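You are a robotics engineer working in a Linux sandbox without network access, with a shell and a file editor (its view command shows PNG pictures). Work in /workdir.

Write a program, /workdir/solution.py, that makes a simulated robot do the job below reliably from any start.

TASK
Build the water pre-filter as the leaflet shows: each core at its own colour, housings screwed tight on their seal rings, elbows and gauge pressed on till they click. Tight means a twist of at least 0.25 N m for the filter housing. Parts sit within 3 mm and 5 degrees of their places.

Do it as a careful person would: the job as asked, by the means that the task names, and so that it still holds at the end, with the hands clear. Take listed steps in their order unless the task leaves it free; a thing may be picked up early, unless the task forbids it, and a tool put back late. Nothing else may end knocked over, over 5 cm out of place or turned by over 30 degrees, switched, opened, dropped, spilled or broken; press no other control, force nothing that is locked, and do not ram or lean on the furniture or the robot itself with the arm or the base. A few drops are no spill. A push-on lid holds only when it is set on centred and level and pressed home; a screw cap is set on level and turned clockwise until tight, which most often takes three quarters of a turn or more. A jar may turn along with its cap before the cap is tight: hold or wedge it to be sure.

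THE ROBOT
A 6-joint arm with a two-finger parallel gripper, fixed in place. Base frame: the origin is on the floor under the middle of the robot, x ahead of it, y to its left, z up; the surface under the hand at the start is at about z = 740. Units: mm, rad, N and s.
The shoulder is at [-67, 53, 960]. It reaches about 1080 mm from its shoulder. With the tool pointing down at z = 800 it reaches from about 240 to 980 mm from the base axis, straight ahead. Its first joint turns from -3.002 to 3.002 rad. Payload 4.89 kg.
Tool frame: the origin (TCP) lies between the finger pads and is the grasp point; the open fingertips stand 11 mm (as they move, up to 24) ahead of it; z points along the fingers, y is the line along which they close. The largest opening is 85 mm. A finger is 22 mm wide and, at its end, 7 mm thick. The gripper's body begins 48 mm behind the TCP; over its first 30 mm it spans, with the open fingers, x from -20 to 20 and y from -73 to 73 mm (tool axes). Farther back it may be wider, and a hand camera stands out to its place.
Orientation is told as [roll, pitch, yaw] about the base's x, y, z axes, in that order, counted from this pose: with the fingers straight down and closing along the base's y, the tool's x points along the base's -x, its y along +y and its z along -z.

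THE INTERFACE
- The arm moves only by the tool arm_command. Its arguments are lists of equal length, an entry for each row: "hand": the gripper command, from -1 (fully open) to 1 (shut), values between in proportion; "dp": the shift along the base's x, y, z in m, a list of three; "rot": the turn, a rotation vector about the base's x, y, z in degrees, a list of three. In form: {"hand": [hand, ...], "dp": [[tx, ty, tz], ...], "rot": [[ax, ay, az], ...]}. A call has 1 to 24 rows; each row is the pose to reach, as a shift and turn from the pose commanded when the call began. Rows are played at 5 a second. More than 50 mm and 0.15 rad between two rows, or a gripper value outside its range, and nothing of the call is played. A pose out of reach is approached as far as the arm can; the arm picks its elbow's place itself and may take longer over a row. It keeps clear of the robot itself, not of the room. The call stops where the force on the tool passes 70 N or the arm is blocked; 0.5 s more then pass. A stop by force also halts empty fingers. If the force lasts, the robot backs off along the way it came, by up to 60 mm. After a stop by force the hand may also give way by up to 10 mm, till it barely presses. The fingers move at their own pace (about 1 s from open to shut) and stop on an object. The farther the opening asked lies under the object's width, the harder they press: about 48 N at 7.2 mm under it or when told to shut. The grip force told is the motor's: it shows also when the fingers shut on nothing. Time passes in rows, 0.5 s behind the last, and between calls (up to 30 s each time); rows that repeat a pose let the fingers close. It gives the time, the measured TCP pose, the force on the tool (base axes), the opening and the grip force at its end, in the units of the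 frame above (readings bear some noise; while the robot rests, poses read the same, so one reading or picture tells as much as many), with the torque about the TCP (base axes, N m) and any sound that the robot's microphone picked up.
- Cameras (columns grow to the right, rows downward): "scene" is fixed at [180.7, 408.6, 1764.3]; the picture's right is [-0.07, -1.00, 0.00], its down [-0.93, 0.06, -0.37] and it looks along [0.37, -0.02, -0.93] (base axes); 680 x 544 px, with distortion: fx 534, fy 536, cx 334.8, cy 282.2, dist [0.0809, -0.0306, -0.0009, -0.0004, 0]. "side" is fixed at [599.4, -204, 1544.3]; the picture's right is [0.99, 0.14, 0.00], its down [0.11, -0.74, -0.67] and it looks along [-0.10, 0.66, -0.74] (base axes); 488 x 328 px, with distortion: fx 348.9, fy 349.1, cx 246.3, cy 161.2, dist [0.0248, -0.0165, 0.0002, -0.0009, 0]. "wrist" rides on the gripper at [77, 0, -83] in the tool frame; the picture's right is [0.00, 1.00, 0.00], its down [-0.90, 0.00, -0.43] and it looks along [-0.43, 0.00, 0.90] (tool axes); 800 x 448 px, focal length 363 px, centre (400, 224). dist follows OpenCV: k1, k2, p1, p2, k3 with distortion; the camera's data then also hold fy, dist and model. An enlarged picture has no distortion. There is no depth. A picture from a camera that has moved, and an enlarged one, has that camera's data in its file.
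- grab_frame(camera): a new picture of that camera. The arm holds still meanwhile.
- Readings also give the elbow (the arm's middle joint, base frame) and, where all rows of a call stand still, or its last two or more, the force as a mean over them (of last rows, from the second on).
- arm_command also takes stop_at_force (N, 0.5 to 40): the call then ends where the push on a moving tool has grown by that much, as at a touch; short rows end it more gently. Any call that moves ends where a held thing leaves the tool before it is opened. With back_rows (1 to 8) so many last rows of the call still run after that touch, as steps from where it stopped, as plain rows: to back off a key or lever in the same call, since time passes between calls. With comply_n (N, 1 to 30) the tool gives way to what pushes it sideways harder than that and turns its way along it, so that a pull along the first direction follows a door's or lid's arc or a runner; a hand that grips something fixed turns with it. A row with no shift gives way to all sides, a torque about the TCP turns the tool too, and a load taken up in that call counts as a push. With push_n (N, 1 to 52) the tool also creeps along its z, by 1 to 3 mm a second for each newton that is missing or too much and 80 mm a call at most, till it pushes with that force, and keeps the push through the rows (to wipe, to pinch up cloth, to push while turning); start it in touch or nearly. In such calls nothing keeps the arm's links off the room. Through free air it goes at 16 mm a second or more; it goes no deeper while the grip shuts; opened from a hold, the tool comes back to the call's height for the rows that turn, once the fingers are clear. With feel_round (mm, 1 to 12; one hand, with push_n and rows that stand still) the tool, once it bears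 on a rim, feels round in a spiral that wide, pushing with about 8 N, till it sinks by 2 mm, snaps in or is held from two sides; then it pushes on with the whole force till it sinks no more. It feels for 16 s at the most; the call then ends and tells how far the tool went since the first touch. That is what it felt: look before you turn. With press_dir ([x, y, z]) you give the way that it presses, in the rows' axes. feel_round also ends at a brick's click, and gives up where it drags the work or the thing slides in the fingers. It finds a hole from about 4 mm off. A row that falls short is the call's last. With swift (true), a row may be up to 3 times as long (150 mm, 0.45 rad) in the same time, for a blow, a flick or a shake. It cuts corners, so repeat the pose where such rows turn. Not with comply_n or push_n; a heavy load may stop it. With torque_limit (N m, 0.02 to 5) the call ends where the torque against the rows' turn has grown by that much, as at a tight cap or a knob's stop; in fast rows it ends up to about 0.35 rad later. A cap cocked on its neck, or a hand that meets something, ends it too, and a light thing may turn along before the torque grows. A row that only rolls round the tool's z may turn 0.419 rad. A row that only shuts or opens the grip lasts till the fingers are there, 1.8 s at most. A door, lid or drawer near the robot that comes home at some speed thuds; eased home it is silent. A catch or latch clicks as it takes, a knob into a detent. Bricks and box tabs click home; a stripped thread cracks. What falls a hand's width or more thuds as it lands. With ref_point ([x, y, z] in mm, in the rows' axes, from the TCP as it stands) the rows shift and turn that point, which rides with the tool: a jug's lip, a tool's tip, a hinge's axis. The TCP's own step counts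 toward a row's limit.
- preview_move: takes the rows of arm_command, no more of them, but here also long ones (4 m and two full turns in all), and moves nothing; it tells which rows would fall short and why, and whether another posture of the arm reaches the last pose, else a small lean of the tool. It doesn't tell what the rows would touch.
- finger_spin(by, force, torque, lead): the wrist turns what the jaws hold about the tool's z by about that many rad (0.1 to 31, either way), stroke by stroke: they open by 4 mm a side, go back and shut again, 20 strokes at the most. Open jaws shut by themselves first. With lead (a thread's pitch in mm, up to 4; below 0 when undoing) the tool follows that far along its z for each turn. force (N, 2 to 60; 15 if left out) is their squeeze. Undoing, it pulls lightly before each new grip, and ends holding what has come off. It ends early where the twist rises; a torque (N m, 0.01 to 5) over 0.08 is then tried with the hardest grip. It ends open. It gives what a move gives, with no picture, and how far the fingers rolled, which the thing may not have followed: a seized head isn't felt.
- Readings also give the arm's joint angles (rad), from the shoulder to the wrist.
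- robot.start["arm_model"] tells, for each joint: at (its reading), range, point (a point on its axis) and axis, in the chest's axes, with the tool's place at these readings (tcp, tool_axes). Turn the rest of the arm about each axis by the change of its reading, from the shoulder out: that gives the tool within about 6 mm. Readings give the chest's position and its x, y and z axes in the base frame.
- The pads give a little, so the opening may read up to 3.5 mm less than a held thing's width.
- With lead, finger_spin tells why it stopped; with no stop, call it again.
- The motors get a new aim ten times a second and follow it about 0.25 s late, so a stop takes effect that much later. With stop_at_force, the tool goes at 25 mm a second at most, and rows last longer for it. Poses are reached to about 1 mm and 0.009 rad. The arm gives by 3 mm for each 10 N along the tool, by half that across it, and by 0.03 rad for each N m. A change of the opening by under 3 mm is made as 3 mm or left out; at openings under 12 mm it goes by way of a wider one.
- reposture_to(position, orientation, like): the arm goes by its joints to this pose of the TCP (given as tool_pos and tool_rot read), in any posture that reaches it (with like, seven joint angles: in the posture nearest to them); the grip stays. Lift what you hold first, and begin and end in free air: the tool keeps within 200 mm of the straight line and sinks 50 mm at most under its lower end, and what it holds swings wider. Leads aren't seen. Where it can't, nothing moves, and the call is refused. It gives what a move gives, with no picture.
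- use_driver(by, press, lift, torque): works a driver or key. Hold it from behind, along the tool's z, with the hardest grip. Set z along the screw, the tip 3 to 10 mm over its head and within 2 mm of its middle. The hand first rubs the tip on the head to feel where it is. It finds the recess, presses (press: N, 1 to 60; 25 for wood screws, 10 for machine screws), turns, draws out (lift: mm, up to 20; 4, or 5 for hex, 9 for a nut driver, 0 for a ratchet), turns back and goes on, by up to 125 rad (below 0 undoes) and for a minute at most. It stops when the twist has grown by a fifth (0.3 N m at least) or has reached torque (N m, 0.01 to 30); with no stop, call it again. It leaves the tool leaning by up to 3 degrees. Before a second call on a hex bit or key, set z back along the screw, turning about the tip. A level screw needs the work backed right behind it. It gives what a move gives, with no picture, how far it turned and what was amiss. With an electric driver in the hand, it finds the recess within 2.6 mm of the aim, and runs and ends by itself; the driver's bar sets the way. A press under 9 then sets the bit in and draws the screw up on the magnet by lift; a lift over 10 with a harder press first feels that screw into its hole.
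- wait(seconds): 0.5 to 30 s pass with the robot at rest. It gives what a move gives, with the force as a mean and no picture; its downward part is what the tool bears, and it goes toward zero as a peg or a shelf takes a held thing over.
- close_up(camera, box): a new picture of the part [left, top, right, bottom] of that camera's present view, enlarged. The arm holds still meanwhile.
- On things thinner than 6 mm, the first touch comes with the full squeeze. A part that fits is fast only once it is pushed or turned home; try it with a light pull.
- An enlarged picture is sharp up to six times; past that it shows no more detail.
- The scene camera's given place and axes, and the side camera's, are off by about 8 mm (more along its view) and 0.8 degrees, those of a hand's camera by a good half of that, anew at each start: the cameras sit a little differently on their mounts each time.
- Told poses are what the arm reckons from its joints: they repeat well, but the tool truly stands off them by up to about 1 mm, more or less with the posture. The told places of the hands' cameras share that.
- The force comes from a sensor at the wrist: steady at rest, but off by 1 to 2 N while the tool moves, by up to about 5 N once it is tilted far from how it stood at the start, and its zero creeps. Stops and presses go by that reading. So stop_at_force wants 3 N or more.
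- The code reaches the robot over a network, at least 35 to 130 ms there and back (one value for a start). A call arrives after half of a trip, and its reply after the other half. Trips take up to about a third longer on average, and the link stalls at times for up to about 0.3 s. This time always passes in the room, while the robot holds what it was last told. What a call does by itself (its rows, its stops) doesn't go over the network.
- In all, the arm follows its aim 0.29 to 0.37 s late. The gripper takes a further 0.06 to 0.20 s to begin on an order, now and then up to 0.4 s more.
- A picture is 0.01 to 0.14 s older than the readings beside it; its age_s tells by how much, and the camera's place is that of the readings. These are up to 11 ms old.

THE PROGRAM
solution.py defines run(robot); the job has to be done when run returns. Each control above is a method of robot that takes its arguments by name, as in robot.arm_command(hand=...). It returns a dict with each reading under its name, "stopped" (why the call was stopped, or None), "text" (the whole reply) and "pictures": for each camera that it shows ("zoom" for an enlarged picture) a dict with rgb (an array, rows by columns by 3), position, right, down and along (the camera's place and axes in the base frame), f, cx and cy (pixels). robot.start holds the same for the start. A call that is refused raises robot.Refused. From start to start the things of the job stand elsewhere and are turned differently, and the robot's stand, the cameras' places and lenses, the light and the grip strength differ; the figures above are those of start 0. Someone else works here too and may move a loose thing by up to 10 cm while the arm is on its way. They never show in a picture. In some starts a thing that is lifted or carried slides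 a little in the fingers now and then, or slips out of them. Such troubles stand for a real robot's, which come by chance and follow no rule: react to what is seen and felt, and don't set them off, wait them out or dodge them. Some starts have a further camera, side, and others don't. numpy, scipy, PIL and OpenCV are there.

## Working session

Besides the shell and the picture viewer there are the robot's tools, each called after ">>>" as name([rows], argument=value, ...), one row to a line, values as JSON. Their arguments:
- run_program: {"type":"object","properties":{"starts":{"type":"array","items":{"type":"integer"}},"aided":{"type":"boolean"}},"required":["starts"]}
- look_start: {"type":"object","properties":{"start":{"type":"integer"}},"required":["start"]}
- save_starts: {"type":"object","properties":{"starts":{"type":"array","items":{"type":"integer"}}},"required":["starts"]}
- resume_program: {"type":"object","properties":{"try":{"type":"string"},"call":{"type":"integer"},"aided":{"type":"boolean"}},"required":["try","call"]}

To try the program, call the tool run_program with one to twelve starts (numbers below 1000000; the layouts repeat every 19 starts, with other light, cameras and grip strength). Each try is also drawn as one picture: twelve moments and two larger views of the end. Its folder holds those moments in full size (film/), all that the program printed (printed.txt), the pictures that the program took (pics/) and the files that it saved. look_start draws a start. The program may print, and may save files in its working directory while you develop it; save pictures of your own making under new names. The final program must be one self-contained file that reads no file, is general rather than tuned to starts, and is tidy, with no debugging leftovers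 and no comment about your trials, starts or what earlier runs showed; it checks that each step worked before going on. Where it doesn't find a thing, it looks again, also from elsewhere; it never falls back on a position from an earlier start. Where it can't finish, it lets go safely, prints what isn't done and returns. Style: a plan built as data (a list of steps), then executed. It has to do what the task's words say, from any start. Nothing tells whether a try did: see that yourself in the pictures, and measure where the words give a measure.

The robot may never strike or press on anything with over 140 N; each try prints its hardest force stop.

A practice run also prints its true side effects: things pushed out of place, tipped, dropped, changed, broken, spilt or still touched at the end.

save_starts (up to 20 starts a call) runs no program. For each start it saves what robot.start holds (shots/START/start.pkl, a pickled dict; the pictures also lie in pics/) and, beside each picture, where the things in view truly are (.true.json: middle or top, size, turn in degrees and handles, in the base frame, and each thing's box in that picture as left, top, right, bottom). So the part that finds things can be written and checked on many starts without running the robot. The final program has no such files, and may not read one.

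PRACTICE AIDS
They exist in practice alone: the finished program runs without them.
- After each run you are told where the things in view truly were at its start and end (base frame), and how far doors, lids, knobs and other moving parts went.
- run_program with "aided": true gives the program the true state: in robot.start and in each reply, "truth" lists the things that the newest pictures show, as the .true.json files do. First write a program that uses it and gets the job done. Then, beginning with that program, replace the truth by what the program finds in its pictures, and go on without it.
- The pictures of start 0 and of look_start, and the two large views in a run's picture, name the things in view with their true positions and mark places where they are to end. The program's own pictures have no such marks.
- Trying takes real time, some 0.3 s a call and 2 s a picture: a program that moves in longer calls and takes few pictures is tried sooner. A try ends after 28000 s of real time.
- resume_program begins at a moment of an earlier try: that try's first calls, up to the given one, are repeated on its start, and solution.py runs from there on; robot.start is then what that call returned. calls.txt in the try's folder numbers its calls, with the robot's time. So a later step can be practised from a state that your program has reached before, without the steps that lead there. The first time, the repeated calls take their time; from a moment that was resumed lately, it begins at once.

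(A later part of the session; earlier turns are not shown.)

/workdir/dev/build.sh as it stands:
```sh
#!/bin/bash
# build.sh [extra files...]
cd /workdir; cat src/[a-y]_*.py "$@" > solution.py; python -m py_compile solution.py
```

>>> run_program(starts=[82,83,84,85,86,87,88,89,90,91,92,93], aided=false)

```text
start 82: the program ran to its end; ended at 1103 s after 556 calls; force stops 0; side effects: none; picture: runs/041_start82/film.png
truly, at the start (base frame, mm): filter manifold middle [529.0, 484.0, 774.0], turned 22.0 degrees; seal ring middle [208.0, 776.0, 754.0], turned -46.0 degrees; white filter core middle [294.0, 859.0, 786.0], turned -46.0 degrees; seal ring middle [260.0, 722.0, 754.0], turned -46.0 degrees; orange filter core middle [346.0, 805.0, 786.0], turned -46.0 degrees; seal ring middle [312.0, 668.0, 754.0], turned -46.0 degrees; black filter core middle [398.0, 752.0, 786.0], turned -46.0 degrees; filter housing middle [714.0, 382.0, 794.0], turned -45.0 degrees; filter housing middle [820.0, 382.0, 794.0], turned -45.0 degrees; filter housing middle [820.0, 276.0, 794.0], turned -45.0 degrees; elbow fitting middle [717.0, 258.0, 761.0], turned -45.0 degrees; elbow fitting middle [760.0, 215.0, 761.0], turned -45.0 degrees; pressure gauge middle [666.0, 313.0, 762.0], turned -45.0 degrees; filter housing tray middle [785.0, 346.0, 748.0], turned -45.0 degrees
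truly, at the end (base frame, mm): filter manifold middle [527.0, 484.0, 774.0], turned 22.0 degrees; seal ring middle [600.0, 525.0, 776.0], turned -87.0 degrees; white filter core middle [447.0, 464.0, 830.0], turned 3.0 degrees; seal ring middle [448.0, 464.0, 776.0], turned -70.0 degrees; orange filter core middle [523.0, 494.0, 830.0], turned 4.0 degrees; seal ring middle [524.0, 494.0, 776.0], turned -68.0 degrees; black filter core middle [600.0, 525.0, 830.0], turned 6.0 degrees; filter housing middle [447.0, 464.0, 829.0], turned 1.0 degrees; filter housing middle [599.0, 525.0, 829.0], turned 58.0 degrees; filter housing middle [523.0, 494.0, 829.0], turned 51.0 degrees; elbow fitting middle [654.0, 552.0, 785.0], turned 21.0 degrees; elbow fitting middle [389.0, 445.0, 785.0], turned 22.0 degrees; pressure gauge middle [412.0, 400.0, 786.0], turned 22.0 degrees
Done: seal ring at the white label
Done: seal ring at the orange label
Done: seal ring at the black label
Done: white core
Done: orange core
Done: black core
Done: housing over the white core
Done: housing over the orange core
Done: housing over the black core
Done: elbow at IN
Done: elbow at OUT
Done: pressure gauge

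start 83: the program ran to its end; ended at 1061 s after 552 calls; force stops 0; side effects: none; picture: runs/041_start83/film.png
truly, at the start (base frame, mm): filter manifold middle [415.0, 500.0, 774.0], turned -116.0 degrees; seal ring middle [143.0, 748.0, 754.0], turned -48.0 degrees; white filter core middle [232.0, 828.0, 786.0], turned -48.0 degrees; seal ring middle [193.0, 692.0, 754.0], turned -48.0 degrees; orange filter core middle [282.0, 772.0, 786.0], turned -48.0 degrees; seal ring middle [243.0, 636.0, 754.0], turned -48.0 degrees; black filter core middle [332.0, 716.0, 786.0], turned -48.0 degrees; filter housing middle [623.0, 385.0, 794.0], turned -42.0 degrees; filter housing middle [729.0, 390.0, 794.0], turned -42.0 degrees; filter housing middle [734.0, 284.0, 794.0], turned -42.0 degrees; elbow fitting middle [632.0, 261.0, 761.0], turned -42.0 degrees; elbow fitting middle [676.0, 221.0, 761.0], turned -42.0 degrees; pressure gauge middle [578.0, 314.0, 762.0], turned -42.0 degrees
truly, at the end (base frame, mm): filter manifold middle [414.0, 499.0, 774.0], turned -116.0 degrees; seal ring middle [387.0, 420.0, 776.0], turned 153.0 degrees; white filter core middle [460.0, 568.0, 830.0], turned -138.0 degrees; seal ring middle [460.0, 568.0, 776.0], turned 153.0 degrees; orange filter core middle [424.0, 494.0, 830.0], turned -137.0 degrees; seal ring middle [424.0, 494.0, 776.0], turned 152.0 degrees; black filter core middle [388.0, 421.0, 830.0], turned -133.0 degrees; filter housing middle [424.0, 494.0, 829.0], turned -98.0 degrees; filter housing middle [460.0, 568.0, 829.0], turned -119.0 degrees; filter housing middle [388.0, 421.0, 829.0], turned -85.0 degrees; elbow fitting middle [365.0, 364.0, 785.0], turned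 -116.0 degrees; elbow fitting middle [491.0, 621.0, 785.0], turned -117.0 degrees; pressure gauge middle [443.0, 639.0, 786.0], turned -116.0 degrees; pre-filter leaflet middle [701.0, 742.0, 873.0], turned -45.0 degrees; filter core tray middle [267.0, 759.0, 748.0], turned -48.0 degrees
Done: seal ring at the white label
Done: seal ring at the orange label
Done: seal ring at the black label
Done: white core
Done: orange core
Done: black core
Done: housing over the white core
Done: housing over the orange core
Done: housing over the black core
Done: elbow at IN
Done: elbow at OUT
Done: pressure gauge

start 84: the program ran to its end; ended at 1076 s after 529 calls; force stops 0; side effects: none; picture: runs/041_start84/film.png
truly, at the start (base frame, mm): filter manifold middle [524.0, 436.0, 774.0], turned -117.0 degrees; seal ring middle [207.0, 675.0, 754.0], turned -55.0 degrees; white filter core middle [305.0, 743.0, 786.0], turned -55.0 degrees; seal ring middle [249.0, 613.0, 754.0], turned -55.0 degrees; orange filter core middle [348.0, 681.0, 786.0], turned -55.0 degrees; seal ring middle [292.0, 551.0, 754.0], turned -55.0 degrees; black filter core middle [391.0, 619.0, 786.0], turned -55.0 degrees; filter housing middle [714.0, 311.0, 794.0], turned -45.0 degrees; filter housing middle [820.0, 311.0, 794.0], turned -45.0 degrees; filter housing middle [820.0, 205.0, 794.0], turned -45.0 degrees; elbow fitting middle [717.0, 187.0, 761.0], turned -45.0 degrees; elbow fitting middle [760.0, 145.0, 761.0], turned -45.0 degrees; pressure gauge middle [666.0, 242.0, 762.0], turned -45.0 degrees; filter core tray middle [332.0, 670.0, 748.0], turned -55.0 degrees
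truly, at the end (base frame, mm): filter manifold middle [522.0, 437.0, 774.0], turned -118.0 degrees; seal ring middle [570.0, 504.0, 776.0], turned 153.0 degrees; white filter core middle [570.0, 504.0, 830.0], turned -139.0 degrees; seal ring middle [531.0, 432.0, 776.0], turned 149.0 degrees; orange filter core middle [532.0, 433.0, 830.0], turned -139.0 degrees; seal ring middle [493.0, 360.0, 776.0], turned 150.0 degrees; black filter core middle [492.0, 360.0, 830.0], turned -135.0 degrees; filter housing middle [570.0, 504.0, 829.0], turned -141.0 degrees; filter housing middle [531.0, 432.0, 829.0], turned -92.0 degrees; filter housing middle [493.0, 360.0, 829.0], turned -86.0 degrees; elbow fitting middle [468.0, 304.0, 785.0], turned -119.0 degrees; elbow fitting middle [603.0, 556.0, 785.0], turned -119.0 degrees; pressure gauge middle [556.0, 575.0, 786.0], turned -119.0 degrees; pre-filter leaflet middle [680.0, 749.0, 873.0], turned -46.0 degrees; filter core tray middle [332.0, 670.0, 748.0], turned -55.0 degrees
Done: seal ring at the white label
Done: seal ring at the orange label
Done: seal ring at the black label
Done: white core
Done: orange core
Done: black core
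Done: housing over the white core
Done: housing over the orange core
Done: housing over the black core
Done: elbow at IN
Done: elbow at OUT
Done: pressure gauge

start 85: the program ran to its end; ended at 1142 s after 542 calls; force stops 0; side effects: none; picture: runs/041_start85/film.png
truly, at the start (base frame, mm): filter manifold middle [429.0, 426.0, 774.0], turned -170.0 degrees; seal ring middle [120.0, 668.0, 754.0], turned -34.0 degrees; white filter core middle [188.0, 768.0, 786.0], turned -34.0 degrees; seal ring middle [182.0, 626.0, 754.0], turned -34.0 degrees; orange filter core middle [249.0, 725.0, 786.0], turned -34.0 degrees; seal ring middle [244.0, 584.0, 754.0], turned -34.0 degrees; black filter core middle [311.0, 683.0, 786.0], turned -34.0 degrees; filter housing middle [643.0, 311.0, 794.0], turned -45.0 degrees; filter housing middle [750.0, 311.0, 794.0], turned -45.0 degrees; filter housing middle [750.0, 205.0, 794.0], turned -45.0 degrees; elbow fitting middle [647.0, 187.0, 761.0], turned -45.0 degrees; elbow fitting middle [689.0, 145.0, 761.0], turned -45.0 degrees; pressure gauge middle [595.0, 242.0, 762.0], turned -45.0 degrees; filter core tray middle [238.0, 709.0, 748.0], turned -34.0 degrees
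truly, at the end (base frame, mm): filter manifold middle [427.0, 424.0, 774.0], turned -170.0 degrees; seal ring middle [429.0, 413.0, 776.0], turned 109.0 degrees; white filter core middle [510.0, 427.0, 830.0], turned 171.0 degrees; seal ring middle [510.0, 427.0, 776.0], turned 105.0 degrees; orange filter core middle [429.0, 413.0, 830.0], turned 173.0 degrees; seal ring middle [349.0, 399.0, 776.0], turned 89.0 degrees; black filter core middle [348.0, 399.0, 830.0], turned -179.0 degrees; filter housing middle [429.0, 413.0, 829.0], turned -148.0 degrees; filter housing middle [510.0, 427.0, 829.0], turned -176.0 degrees; filter housing middle [348.0, 399.0, 829.0], turned -135.0 degrees; elbow fitting middle [289.0, 384.0, 785.0], turned -171.0 degrees; elbow fitting middle [571.0, 433.0, 785.0], turned -170.0 degrees; pressure gauge middle [557.0, 482.0, 786.0], turned -170.0 degrees; pre-filter leaflet middle [621.0, 741.0, 873.0], turned -43.0 degrees; filter housing tray middle [714.0, 276.0, 748.0], turned -45.0 degrees
Done: seal ring at the white label
Done: seal ring at the orange label
Done: seal ring at the black label
Done: white core
Done: orange core
Done: black core
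Done: housing over the white core
Done: housing over the orange core
Done: housing over the black core
Done: elbow at IN
Done: elbow at OUT
Done: pressure gauge

start 86: the program ran to its end; ended at 1074 s after 550 calls; force stops 0; side effects: none; picture: runs/041_start86/film.png
truly, at the start (base frame, mm): filter manifold middle [475.0, 478.0, 774.0], turned 34.0 degrees; seal ring middle [204.0, 745.0, 754.0], turned -46.0 degrees; white filter core middle [291.0, 828.0, 786.0], turned -46.0 degrees; seal ring middle [256.0, 691.0, 754.0], turned -46.0 degrees; orange filter core middle [342.0, 774.0, 786.0], turned -46.0 degrees; seal ring middle [307.0, 637.0, 754.0], turned -46.0 degrees; black filter core middle [394.0, 719.0, 786.0], turned -46.0 degrees; filter housing middle [714.0, 382.0, 794.0], turned -45.0 degrees; filter housing middle [820.0, 382.0, 794.0], turned -45.0 degrees; filter housing middle [820.0, 276.0, 794.0], turned -45.0 degrees; elbow fitting middle [717.0, 258.0, 761.0], turned -45.0 degrees; elbow fitting middle [760.0, 215.0, 761.0], turned -45.0 degrees; pressure gauge middle [666.0, 313.0, 762.0], turned -45.0 degrees
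truly, at the end (base frame, mm): filter manifold middle [479.0, 483.0, 774.0], turned 34.0 degrees; seal ring middle [541.0, 538.0, 776.0], turned -44.0 degrees; white filter core middle [406.0, 446.0, 830.0], turned 13.0 degrees; seal ring middle [474.0, 492.0, 776.0], turned -61.0 degrees; orange filter core middle [473.0, 492.0, 830.0], turned 13.0 degrees; seal ring middle [406.0, 446.0, 776.0], turned -55.0 degrees; black filter core middle [541.0, 539.0, 830.0], turned 22.0 degrees; filter housing middle [473.0, 492.0, 829.0], turned 53.0 degrees; filter housing middle [406.0, 445.0, 829.0], turned 4.0 degrees; filter housing middle [541.0, 538.0, 829.0], turned 68.0 degrees; elbow fitting middle [353.0, 415.0, 785.0], turned 34.0 degrees; elbow fitting middle [589.0, 577.0, 785.0], turned 33.0 degrees; pressure gauge middle [385.0, 376.0, 786.0], turned 34.0 degrees
Done: seal ring at the white label
Done: seal ring at the orange label
Done: seal ring at the black label
Done: white core
Done: orange core
Done: black core
Done: housing over the white core
Done: housing over the orange core
Done: housing over the black core
Done: elbow at IN
Done: elbow at OUT
Done: pressure gauge

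start 87: the program ran to its end; ended at 1123 s after 553 calls; force stops 0; side effects: none; picture: runs/041_start87/film.png
truly, at the start (base frame, mm): filter manifold middle [509.0, 528.0, 774.0], turned 21.0 degrees; seal ring middle [190.0, 833.0, 754.0], turned -51.0 degrees; white filter core middle [283.0, 909.0, 786.0], turned -51.0 degrees; seal ring middle [238.0, 775.0, 754.0], turned -51.0 degrees; orange filter core middle [331.0, 851.0, 786.0], turned -51.0 degrees; seal ring middle [285.0, 717.0, 754.0], turned -51.0 degrees; black filter core middle [378.0, 793.0, 786.0], turned -51.0 degrees; filter housing middle [714.0, 453.0, 794.0], turned -45.0 degrees; filter housing middle [820.0, 453.0, 794.0], turned -45.0 degrees; filter housing middle [820.0, 346.0, 794.0], turned -45.0 degrees; elbow fitting middle [717.0, 329.0, 761.0], turned -45.0 degrees; elbow fitting middle [760.0, 286.0, 761.0], turned -45.0 degrees; pressure gauge middle [666.0, 383.0, 762.0], turned -45.0 degrees
truly, at the end (base frame, mm): filter manifold middle [508.0, 529.0, 774.0], turned 20.0 degrees; seal ring middle [582.0, 568.0, 776.0], turned -147.0 degrees; white filter core middle [427.0, 511.0, 830.0], turned 1.0 degrees; seal ring middle [427.0, 510.0, 776.0], turned -75.0 degrees; orange filter core middle [504.0, 539.0, 830.0], turned -2.0 degrees; seal ring middle [504.0, 538.0, 776.0], turned -70.0 degrees; black filter core middle [581.0, 567.0, 830.0], turned 4.0 degrees; filter housing middle [427.0, 511.0, 829.0], turned 15.0 degrees; filter housing middle [581.0, 568.0, 829.0], turned 53.0 degrees; filter housing middle [504.0, 539.0, 829.0], turned 39.0 degrees; elbow fitting middle [637.0, 593.0, 785.0], turned 20.0 degrees;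 elbow fitting middle [369.0, 494.0, 785.0], turned 21.0 degrees; pressure gauge middle [391.0, 448.0, 786.0], turned 20.0 degrees
Done: seal ring at the white label
Done: seal ring at the orange label
Done: seal ring at the black label
Done: white core
Done: orange core
Done: black core
Done: housing over the white core
Done: housing over the orange core
Done: housing over the black core
Done: elbow at IN
Done: elbow at OUT
Done: pressure gauge

start 88: the program ran to its end; ended at 1170 s after 583 calls; force stops 0; side effects: none; picture: runs/041_start88/film.png
truly, at the start (base frame, mm): filter manifold middle [473.0, 529.0, 774.0], turned 47.0 degrees; seal ring middle [174.0, 804.0, 754.0], turned -46.0 degrees; white filter core middle [260.0, 887.0, 786.0], turned -46.0 degrees; seal ring middle [226.0, 750.0, 754.0], turned -46.0 degrees; orange filter core middle [312.0, 833.0, 786.0], turned -46.0 degrees; seal ring middle [278.0, 696.0, 754.0], turned -46.0 degrees; black filter core middle [364.0, 779.0, 786.0], turned -46.0 degrees; filter housing middle [679.0, 417.0, 794.0], turned -45.0 degrees; filter housing middle [785.0, 417.0, 794.0], turned -45.0 degrees; filter housing middle [785.0, 311.0, 794.0], turned -45.0 degrees; elbow fitting middle [682.0, 293.0, 761.0], turned -45.0 degrees; elbow fitting middle [725.0, 251.0, 761.0], turned -45.0 degrees; pressure gauge middle [631.0, 348.0, 762.0], turned -45.0 degrees; filter housing tray middle [750.0, 382.0, 748.0], turned -45.0 degrees
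truly, at the end (base frame, mm): filter manifold middle [471.0, 529.0, 774.0], turned 47.0 degrees; seal ring middle [463.0, 536.0, 776.0], turned -55.0 degrees; white filter core middle [407.0, 476.0, 830.0], turned 27.0 degrees; seal ring middle [519.0, 597.0, 776.0], turned -170.0 degrees; orange filter core middle [463.0, 537.0, 830.0], turned 28.0 degrees; seal ring middle [407.0, 476.0, 776.0], turned -4.0 degrees; black filter core middle [519.0, 597.0, 830.0], turned 32.0 degrees; filter housing middle [407.0, 476.0, 829.0], turned 22.0 degrees; filter housing middle [519.0, 596.0, 829.0], turned 75.0 degrees; filter housing middle [463.0, 536.0, 829.0], turned 88.0 degrees; elbow fitting middle [363.0, 435.0, 785.0], turned 48.0 degrees; elbow fitting middle [557.0, 644.0, 785.0], turned 47.0 degrees; pressure gauge middle [403.0, 404.0, 786.0], turned 46.0 degrees
Done: seal ring at the white label
Done: seal ring at the orange label
Done: seal ring at the black label
Done: white core
Done: orange core
Done: black core
Done: housing over the white core
Done: housing over the orange core
Done: housing over the black core
Done: elbow at IN
Done: elbow at OUT
Done: pressure gauge

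start 89: the program ran to its end; ended at 1091 s after 561 calls; force stops 0; side effects: none; picture: runs/041_start89/film.png
truly, at the start (base frame, mm): filter manifold middle [505.0, 644.0, 774.0], turned -34.0 degrees; seal ring middle [119.0, 852.0, 754.0], turned -53.0 degrees; white filter core middle [215.0, 924.0, 786.0], turned -53.0 degrees; seal ring middle [165.0, 792.0, 754.0], turned -53.0 degrees; orange filter core middle [260.0, 865.0, 786.0], turned -53.0 degrees; seal ring middle [210.0, 732.0, 754.0], turned -53.0 degrees; black filter core middle [305.0, 805.0, 786.0], turned -53.0 degrees; filter housing middle [643.0, 453.0, 794.0], turned -45.0 degrees; filter housing middle [750.0, 453.0, 794.0], turned -45.0 degrees; filter housing middle [750.0, 346.0, 794.0], turned -45.0 degrees; elbow fitting middle [647.0, 329.0, 761.0], turned -45.0 degrees; elbow fitting middle [689.0, 286.0, 761.0], turned -45.0 degrees; pressure gauge middle [595.0, 383.0, 762.0], turned -45.0 degrees; filter core tray middle [244.0, 853.0, 748.0], turned -53.0 degrees
truly, at the end (base frame, mm): filter manifold middle [504.0, 643.0, 774.0], turned -34.0 degrees; seal ring middle [511.0, 651.0, 776.0], turned -123.0 degrees; white filter core middle [442.0, 697.0, 830.0], turned -59.0 degrees; seal ring middle [443.0, 697.0, 776.0], turned -125.0 degrees; orange filter core middle [511.0, 651.0, 830.0], turned -53.0 degrees; seal ring middle [579.0, 606.0, 776.0], turned -124.0 degrees; black filter core middle [578.0, 606.0, 830.0], turned -60.0 degrees; filter housing middle [578.0, 606.0, 829.0], turned -21.0 degrees; filter housing middle [442.0, 698.0, 829.0], turned -38.0 degrees; filter housing middle [510.0, 652.0, 829.0], turned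 -13.0 degrees; elbow fitting middle [631.0, 575.0, 785.0], turned -34.0 degrees; elbow fitting middle [394.0, 736.0, 785.0], turned -34.0 degrees; pressure gauge middle [370.0, 691.0, 786.0], turned -35.0 degrees; filter core tray middle [245.0, 853.0, 748.0], turned -53.0 degrees; pre-filter leaflet middle [679.0, 820.0, 873.0], turned -45.0 degrees
Done: seal ring at the white label
Done: seal ring at the orange label
Done: seal ring at the black label
Done: white core
Done: orange core
Done: black core
Done: housing over the white core
Done: housing over the orange core
Done: housing over the black core
Done: elbow at IN
Done: elbow at OUT
Done: pressure gauge

start 90: the program ran to its end; ended at 1158 s after 550 calls; force stops 0; side effects: none; picture: runs/041_start90/film.png
truly, at the start (base frame, mm): filter manifold middle [519.0, 474.0, 774.0], turned -170.0 degrees; seal ring middle [255.0, 721.0, 754.0], turned -29.0 degrees; white filter core middle [312.0, 827.0, 786.0], turned -29.0 degrees; seal ring middle [321.0, 685.0, 754.0], turned -29.0 degrees; orange filter core middle [378.0, 791.0, 786.0], turned -29.0 degrees; seal ring middle [386.0, 649.0, 754.0], turned -29.0 degrees; black filter core middle [444.0, 755.0, 786.0], turned -29.0 degrees; filter housing middle [785.0, 382.0, 794.0], turned -45.0 degrees; filter housing middle [891.0, 382.0, 794.0], turned -45.0 degrees; filter housing middle [891.0, 276.0, 794.0], turned -45.0 degrees; elbow fitting middle [788.0, 258.0, 761.0], turned -45.0 degrees; elbow fitting middle [831.0, 215.0, 761.0], turned -45.0 degrees; pressure gauge middle [737.0, 313.0, 762.0], turned -45.0 degrees
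truly, at the end (base frame, mm): filter manifold middle [519.0, 474.0, 774.0], turned -170.0 degrees; seal ring middle [601.0, 477.0, 776.0], turned 103.0 degrees; white filter core middle [601.0, 477.0, 830.0], turned 169.0 degrees; seal ring middle [521.0, 464.0, 776.0], turned -91.0 degrees; orange filter core middle [521.0, 464.0, 830.0], turned 168.0 degrees; seal ring middle [440.0, 450.0, 776.0], turned -83.0 degrees; black filter core middle [440.0, 449.0, 830.0], turned -162.0 degrees; filter housing middle [440.0, 450.0, 829.0], turned -156.0 degrees; filter housing middle [521.0, 463.0, 829.0], turned -169.0 degrees; filter housing middle [602.0, 477.0, 829.0], turned -141.0 degrees; elbow fitting middle [381.0, 435.0, 785.0], turned -171.0 degrees; elbow fitting middle [663.0, 483.0, 785.0], turned -171.0 degrees; pressure gauge middle [649.0, 532.0, 786.0], turned -170.0 degrees; pre-filter leaflet middle [820.0, 749.0, 873.0], turned -45.0 degrees; filter housing tray middle [855.0, 345.0, 748.0], turned -45.0 degrees
Done: seal ring at the white label
Done: seal ring at the orange label
Done: seal ring at the black label
Done: white core
Done: orange core
Done: black core
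Done: housing over the white core
Done: housing over the orange core
Done: housing over the black core
Done: elbow at IN
Done: elbow at OUT
Done: pressure gauge

start 91: the program ran to its end; ended at 1086 s after 547 calls; force stops 0; side effects: none; picture: runs/041_start91/film.png
truly, at the start (base frame, mm): filter manifold middle [436.0, 564.0, 774.0], turned 98.0 degrees; seal ring middle [116.0, 791.0, 754.0], turned -23.0 degrees; white filter core middle [163.0, 901.0, 786.0], turned -23.0 degrees; seal ring middle [184.0, 761.0, 754.0], turned -23.0 degrees; orange filter core middle [232.0, 871.0, 786.0], turned -23.0 degrees; seal ring middle [253.0, 731.0, 754.0], turned -23.0 degrees; black filter core middle [301.0, 841.0, 786.0], turned -23.0 degrees; filter housing middle [643.0, 453.0, 794.0], turned -45.0 degrees; filter housing middle [750.0, 453.0, 794.0], turned -45.0 degrees; filter housing middle [750.0, 346.0, 794.0], turned -45.0 degrees; elbow fitting middle [647.0, 329.0, 761.0], turned -45.0 degrees; elbow fitting middle [689.0, 286.0, 761.0], turned -45.0 degrees; pressure gauge middle [595.0, 383.0, 762.0], turned -45.0 degrees
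truly, at the end (base frame, mm): filter manifold middle [435.0, 566.0, 774.0], turned 98.0 degrees; seal ring middle [414.0, 645.0, 776.0], turned 7.0 degrees; white filter core middle [436.0, 483.0, 830.0], turned 75.0 degrees; seal ring middle [425.0, 563.0, 776.0], turned 16.0 degrees; orange filter core middle [425.0, 564.0, 830.0], turned 80.0 degrees; seal ring middle [436.0, 482.0, 776.0], turned -174.0 degrees; black filter core middle [413.0, 645.0, 830.0], turned 104.0 degrees; filter housing middle [436.0, 483.0, 829.0], turned 76.0 degrees; filter housing middle [424.0, 564.0, 829.0], turned 110.0 degrees; filter housing middle [413.0, 645.0, 829.0], turned 123.0 degrees; elbow fitting middle [400.0, 705.0, 785.0], turned 98.0 degrees; elbow fitting middle [439.0, 422.0, 785.0], turned 97.0 degrees; pressure gauge middle [489.0, 434.0, 786.0], turned 98.0 degrees; filter housing tray middle [715.0, 418.0, 748.0], turned -45.0 degrees
Done: seal ring at the white label
Done: seal ring at the orange label
Done: seal ring at the black label
Done: white core
Done: orange core
Done: black core
Done: housing over the white core
Done: housing over the orange core
Done: housing over the black core
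Done: elbow at IN
Done: elbow at OUT
Done: pressure gauge

start 92: the program ran to its end; ended at 1150 s after 572 calls; force stops 0; side effects: none; picture: runs/041_start92/film.png
truly, at the start (base frame, mm): filter manifold middle [516.0, 517.0, 774.0], turned 106.0 degrees; seal ring middle [137.0, 742.0, 754.0], turned -45.0 degrees; white filter core middle [222.0, 827.0, 786.0], turned -45.0 degrees; seal ring middle [190.0, 689.0, 754.0], turned -45.0 degrees; orange filter core middle [275.0, 774.0, 786.0], turned -45.0 degrees; seal ring middle [243.0, 636.0, 754.0], turned -45.0 degrees; black filter core middle [328.0, 721.0, 786.0], turned -45.0 degrees; filter housing middle [685.0, 337.0, 794.0], turned -44.0 degrees; filter housing middle [791.0, 338.0, 794.0], turned -44.0 degrees; filter housing middle [792.0, 232.0, 794.0], turned -44.0 degrees; elbow fitting middle [690.0, 213.0, 761.0], turned -44.0 degrees; elbow fitting middle [733.0, 171.0, 761.0], turned -44.0 degrees; pressure gauge middle [638.0, 267.0, 762.0], turned -44.0 degrees
truly, at the end (base frame, mm): filter manifold middle [514.0, 514.0, 774.0], turned 105.0 degrees; seal ring middle [525.0, 432.0, 776.0], turned 11.0 degrees; white filter core middle [526.0, 432.0, 830.0], turned 86.0 degrees; seal ring middle [503.0, 512.0, 776.0], turned 17.0 degrees; orange filter core middle [504.0, 511.0, 830.0], turned 87.0 degrees; seal ring middle [481.0, 591.0, 776.0], turned -14.0 degrees; black filter core middle [481.0, 590.0, 830.0], turned 89.0 degrees; filter housing middle [525.0, 432.0, 829.0], turned 87.0 degrees; filter housing middle [504.0, 511.0, 829.0], turned 129.0 degrees; filter housing middle [482.0, 590.0, 829.0], turned 155.0 degrees; elbow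 fitting middle [461.0, 648.0, 785.0], turned 105.0 degrees; elbow fitting middle [537.0, 372.0, 785.0], turned 106.0 degrees; pressure gauge middle [585.0, 390.0, 786.0], turned 105.0 degrees; filter housing tray middle [757.0, 302.0, 748.0], turned -44.0 degrees; pre-filter leaflet middle [663.0, 746.0, 873.0], turned -46.0 degrees
Done: seal ring at the white label
Done: seal ring at the orange label
Done: seal ring at the black label
Done: white core
Done: orange core
Done: black core
Done: housing over the white core
Done: housing over the orange core
Done: housing over the black core
Done: elbow at IN
Done: elbow at OUT
Done: pressure gauge

start 93: the program ran to its end; ended at 1168 s after 535 calls; force stops 0; side effects: none; picture: runs/041_start93/film.png
truly, at the start (base frame, mm): filter manifold middle [355.0, 500.0, 774.0], turned -120.0 degrees; seal ring middle [100.0, 800.0, 754.0], turned -50.0 degrees; white filter core middle [192.0, 878.0, 786.0], turned -50.0 degrees; seal ring middle [149.0, 743.0, 754.0], turned -50.0 degrees; orange filter core middle [240.0, 821.0, 786.0], turned -50.0 degrees; seal ring middle [198.0, 686.0, 754.0], turned -50.0 degrees; black filter core middle [289.0, 764.0, 786.0], turned -50.0 degrees; filter housing middle [608.0, 417.0, 794.0], turned -45.0 degrees; filter housing middle [714.0, 417.0, 794.0], turned -45.0 degrees; filter housing middle [714.0, 311.0, 794.0], turned -45.0 degrees; elbow fitting middle [611.0, 293.0, 761.0], turned -45.0 degrees; elbow fitting middle [654.0, 251.0, 761.0], turned -45.0 degrees; pressure gauge middle [560.0, 348.0, 762.0], turned -45.0 degrees; filter housing tray middle [679.0, 382.0, 748.0], turned -45.0 degrees
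truly, at the end (base frame, mm): filter manifold middle [353.0, 499.0, 774.0], turned -119.0 degrees; seal ring middle [322.0, 422.0, 776.0], turned 151.0 degrees; white filter core middle [403.0, 565.0, 830.0], turned -142.0 degrees; seal ring middle [403.0, 565.0, 776.0], turned 150.0 degrees; orange filter core middle [363.0, 494.0, 830.0], turned -142.0 degrees; seal ring middle [362.0, 494.0, 776.0], turned 149.0 degrees; black filter core middle [322.0, 423.0, 830.0], turned -142.0 degrees; filter housing middle [322.0, 422.0, 829.0], turned -108.0 degrees; filter housing middle [403.0, 565.0, 829.0], turned -125.0 degrees; filter housing middle [363.0, 494.0, 829.0], turned 159.0 degrees; elbow fitting middle [437.0, 616.0, 785.0], turned -121.0 degrees; elbow fitting middle [296.0, 367.0, 785.0], turned -120.0 degrees; pressure gauge middle [391.0, 637.0, 786.0], turned -122.0 degrees; pre-filter leaflet middle [659.0, 777.0, 873.0], turned -45.0 degrees; filter core tray middle [225.0, 808.0, 748.0], turned -50.0 degrees
Done: seal ring at the white label
Done: seal ring at the orange label
Done: seal ring at the black label
Done: white core
Done: orange core
Done: black core
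Done: housing over the white core
Done: housing over the orange core
Done: housing over the black core
Done: elbow at IN
Done: elbow at OUT
Done: pressure gauge
```

```bash
cd /workdir; ls runs/041_start82; head -5 runs/041_start82/calls.txt; grep -l "left the tool" runs/*/log.txt | wc -l; grep "left the tool" runs/*/log.txt | grep -v "^runs/040" | cut -c1-200; grep -c "" runs/041*/calls.txt; grep -il "left the" runs/*/calls.txt | head -30
```

```text
calls.txt
film
film.png
pics
printed.txt
solution.py
1 8.5 s arm_command
2 8.5 s grab_frame
3 13.9 s arm_command
4 14.0 s grab_frame
5 16.9 s arm_command
13
runs/020_start40/log.txt:  # 91 stopped in row 7: the held thing left the tool; the commanded pose is  heard None [249.5, 735.5, 818.0] F [0.0, 0.2, -0.6] op 0.0
runs/020_start52/log.txt:  # 24 stopped in row 1: the held thing left the tool; the commanded pose is  heard None [230.3, 717.1, 821.4] F [0.2, 0.3, -0.5] op 0.0
runs/024_start39/log.txt:  # 55 stopped in row 7: the held thing left the tool; the commanded pose is  heard None [200.7, 719.0, 924.0] F [0.2, 0.6, 0.9] op 0.0
runs/024_start49/log.txt:  # 34 stopped in row 2: the held thing left the tool; the commanded pose is  heard None [404.8, 502.1, 822.3] F [-0.2, -0.2, 0.0] op 0.0
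runs/024_start49/log.txt:  # 66 stopped in row 8: the held thing left the tool; the commanded pose is  heard thud [323.4, 624.1, 926.2] F [0.2, 0.5, 0.0] op 0.0
runs/024_start51/log.txt:  # 30 stopped in row 1: the held thing left the tool; the commanded pose is  heard None [423.4, 711.3, 922.7] F [0.3, 0.4, 0.2] op 0.0
runs/024_start51/log.txt:  # 49 stopped in row 4: the held thing left the tool; the commanded pose is  heard None [144.0, 804.5, 780.8] F [-0.1, 0.8, 0.2] op 0.0
runs/024_start51/log.txt:  # 78 stopped in row 8: the held thing left the tool; the commanded pose is  heard None [139.8, 785.2, 926.0] F [-0.1, 0.6, -0.6] op 0.0
runs/024_start51/log.txt:  # 99 stopped in row 5: the held thing left the tool; the commanded pose is  heard None [134.0, 770.5, 902.3] F [-0.3, 0.4, -0.3] op 0.0
runs/028_start39/log.txt:  # 27 stopped in row 13: the held thing left the tool; the commanded pose is heard thud [410.6, 541.5, 925.2] F [0.2, -0.3, 0.1] op 0.0
runs/029_start39/log.txt:  # 33 stopped in row 11: the held thing left the tool; the commanded pose is heard thud [367.4, 587.9, 924.8] F [-0.3, 0.0, 0.3] op 0.0
runs/029_start39/log.txt:  # 119 stopped in row 14: the held thing left the tool; the commanded pose is heard None [593.2, 562.1, 924.7] F [-0.6, 0.2, 1.1] op 3.8
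runs/030_start39/log.txt:  # 44 stopped in row 8: the held thing left the tool; the commanded pose is  heard None [160.6, 790.2, 925.9] F [-0.1, -0.6, 0.9] op 0.0
runs/032_start57/log.txt:  # 217 stopped in row 10: the held thing left the tool; the commanded pose is heard thud [410.8, 537.8, 925.4] F [-0.1, 0.2, -1.1] op 0.0
runs/032_start57/log.txt:  # 269 stopped in row 15: the held thing left the tool; the commanded pose is heard None [388.9, 610.9, 789.7] F [0.2, -0.2, -0.6] op 0.0
runs/032_start57/log.txt:  # 296 stopped in row 7: the held thing left the tool; the commanded pose is  heard thud [488.4, 466.6, 1105.0] F [0.2, -0.3, -1.2] op 0.0
runs/032_start59/log.txt:  # 165 stopped in row 19: the held thing left the tool; the commanded pose is heard thud [486.4, 593.7, 977.4] F [0.3, 0.3, 0.1] op 33.3
runs/032_start60/log.txt:  # 131 stopped in row 12: the held thing left the tool; the commanded pose is heard thud [231.4, 768.2, 978.2] F [1.1, -1.1, 0.0] op 33.2
runs/038_start65/log.txt:  # 524 stopped in row 7: the held thing left the tool; the commanded pose is  heard None [666.3, 243.6, 827.4] F [-0.1, 1.1, -0.7] op 1.2
runs/041_start82/calls.txt:556
runs/041_start83/calls.txt:552
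runs/041_start84/calls.txt:529
runs/041_start85/calls.txt:542
runs/041_start86/calls.txt:550
runs/041_start87/calls.txt:553
runs/041_start88/calls.txt:583
runs/041_start89/calls.txt:561
runs/041_start90/calls.txt:550
runs/041_start91/calls.txt:547
runs/041_start92/calls.txt:572
runs/041_start93/calls.txt:535
```

View /workdir/runs/041_start93/film.png

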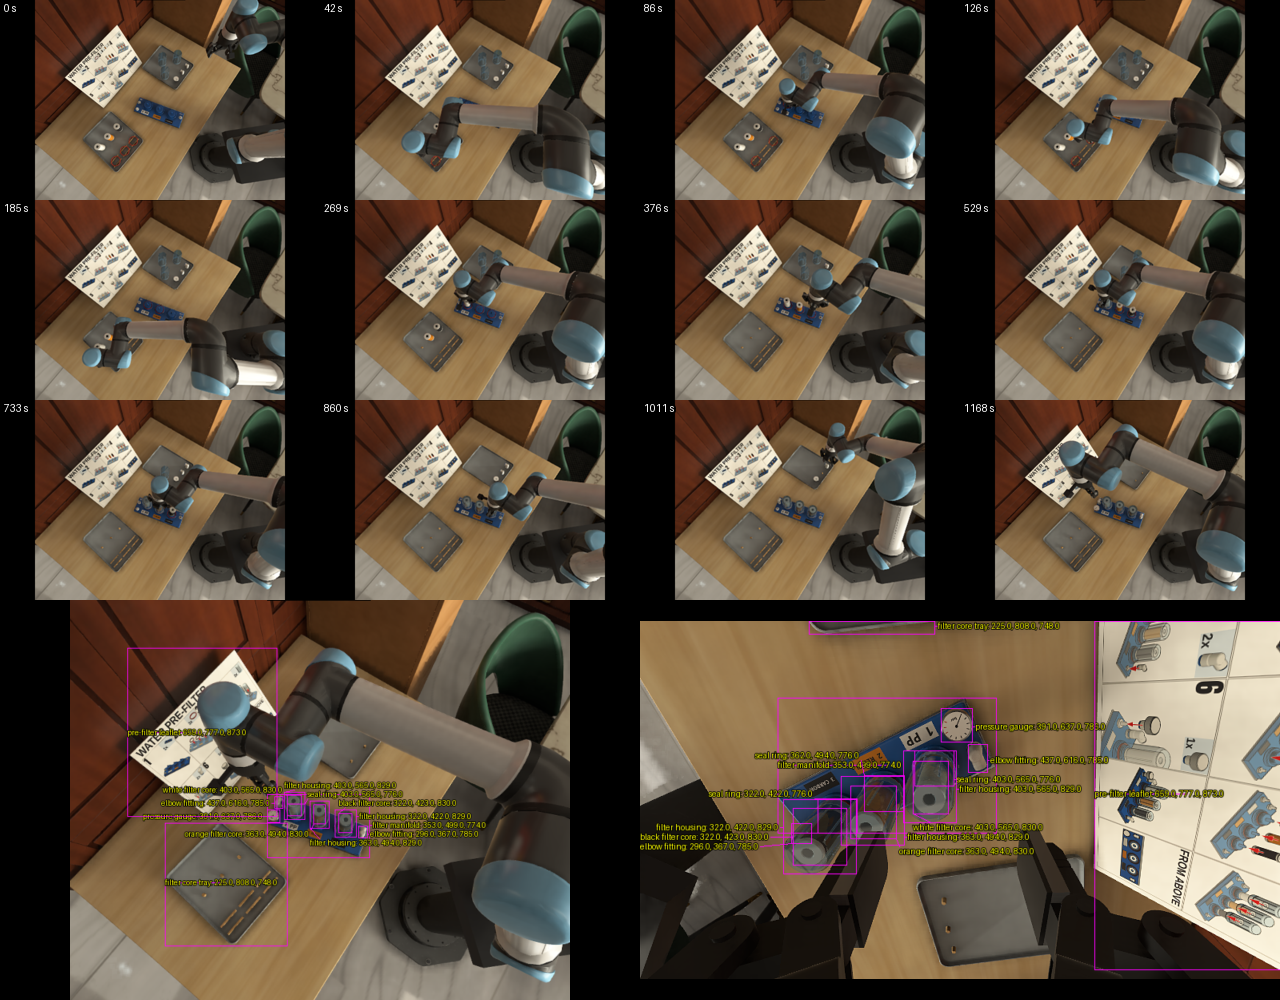

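```bash
cd /workdir; dev/build.sh dev/x_dbg.py
```

```text
(no output)
```

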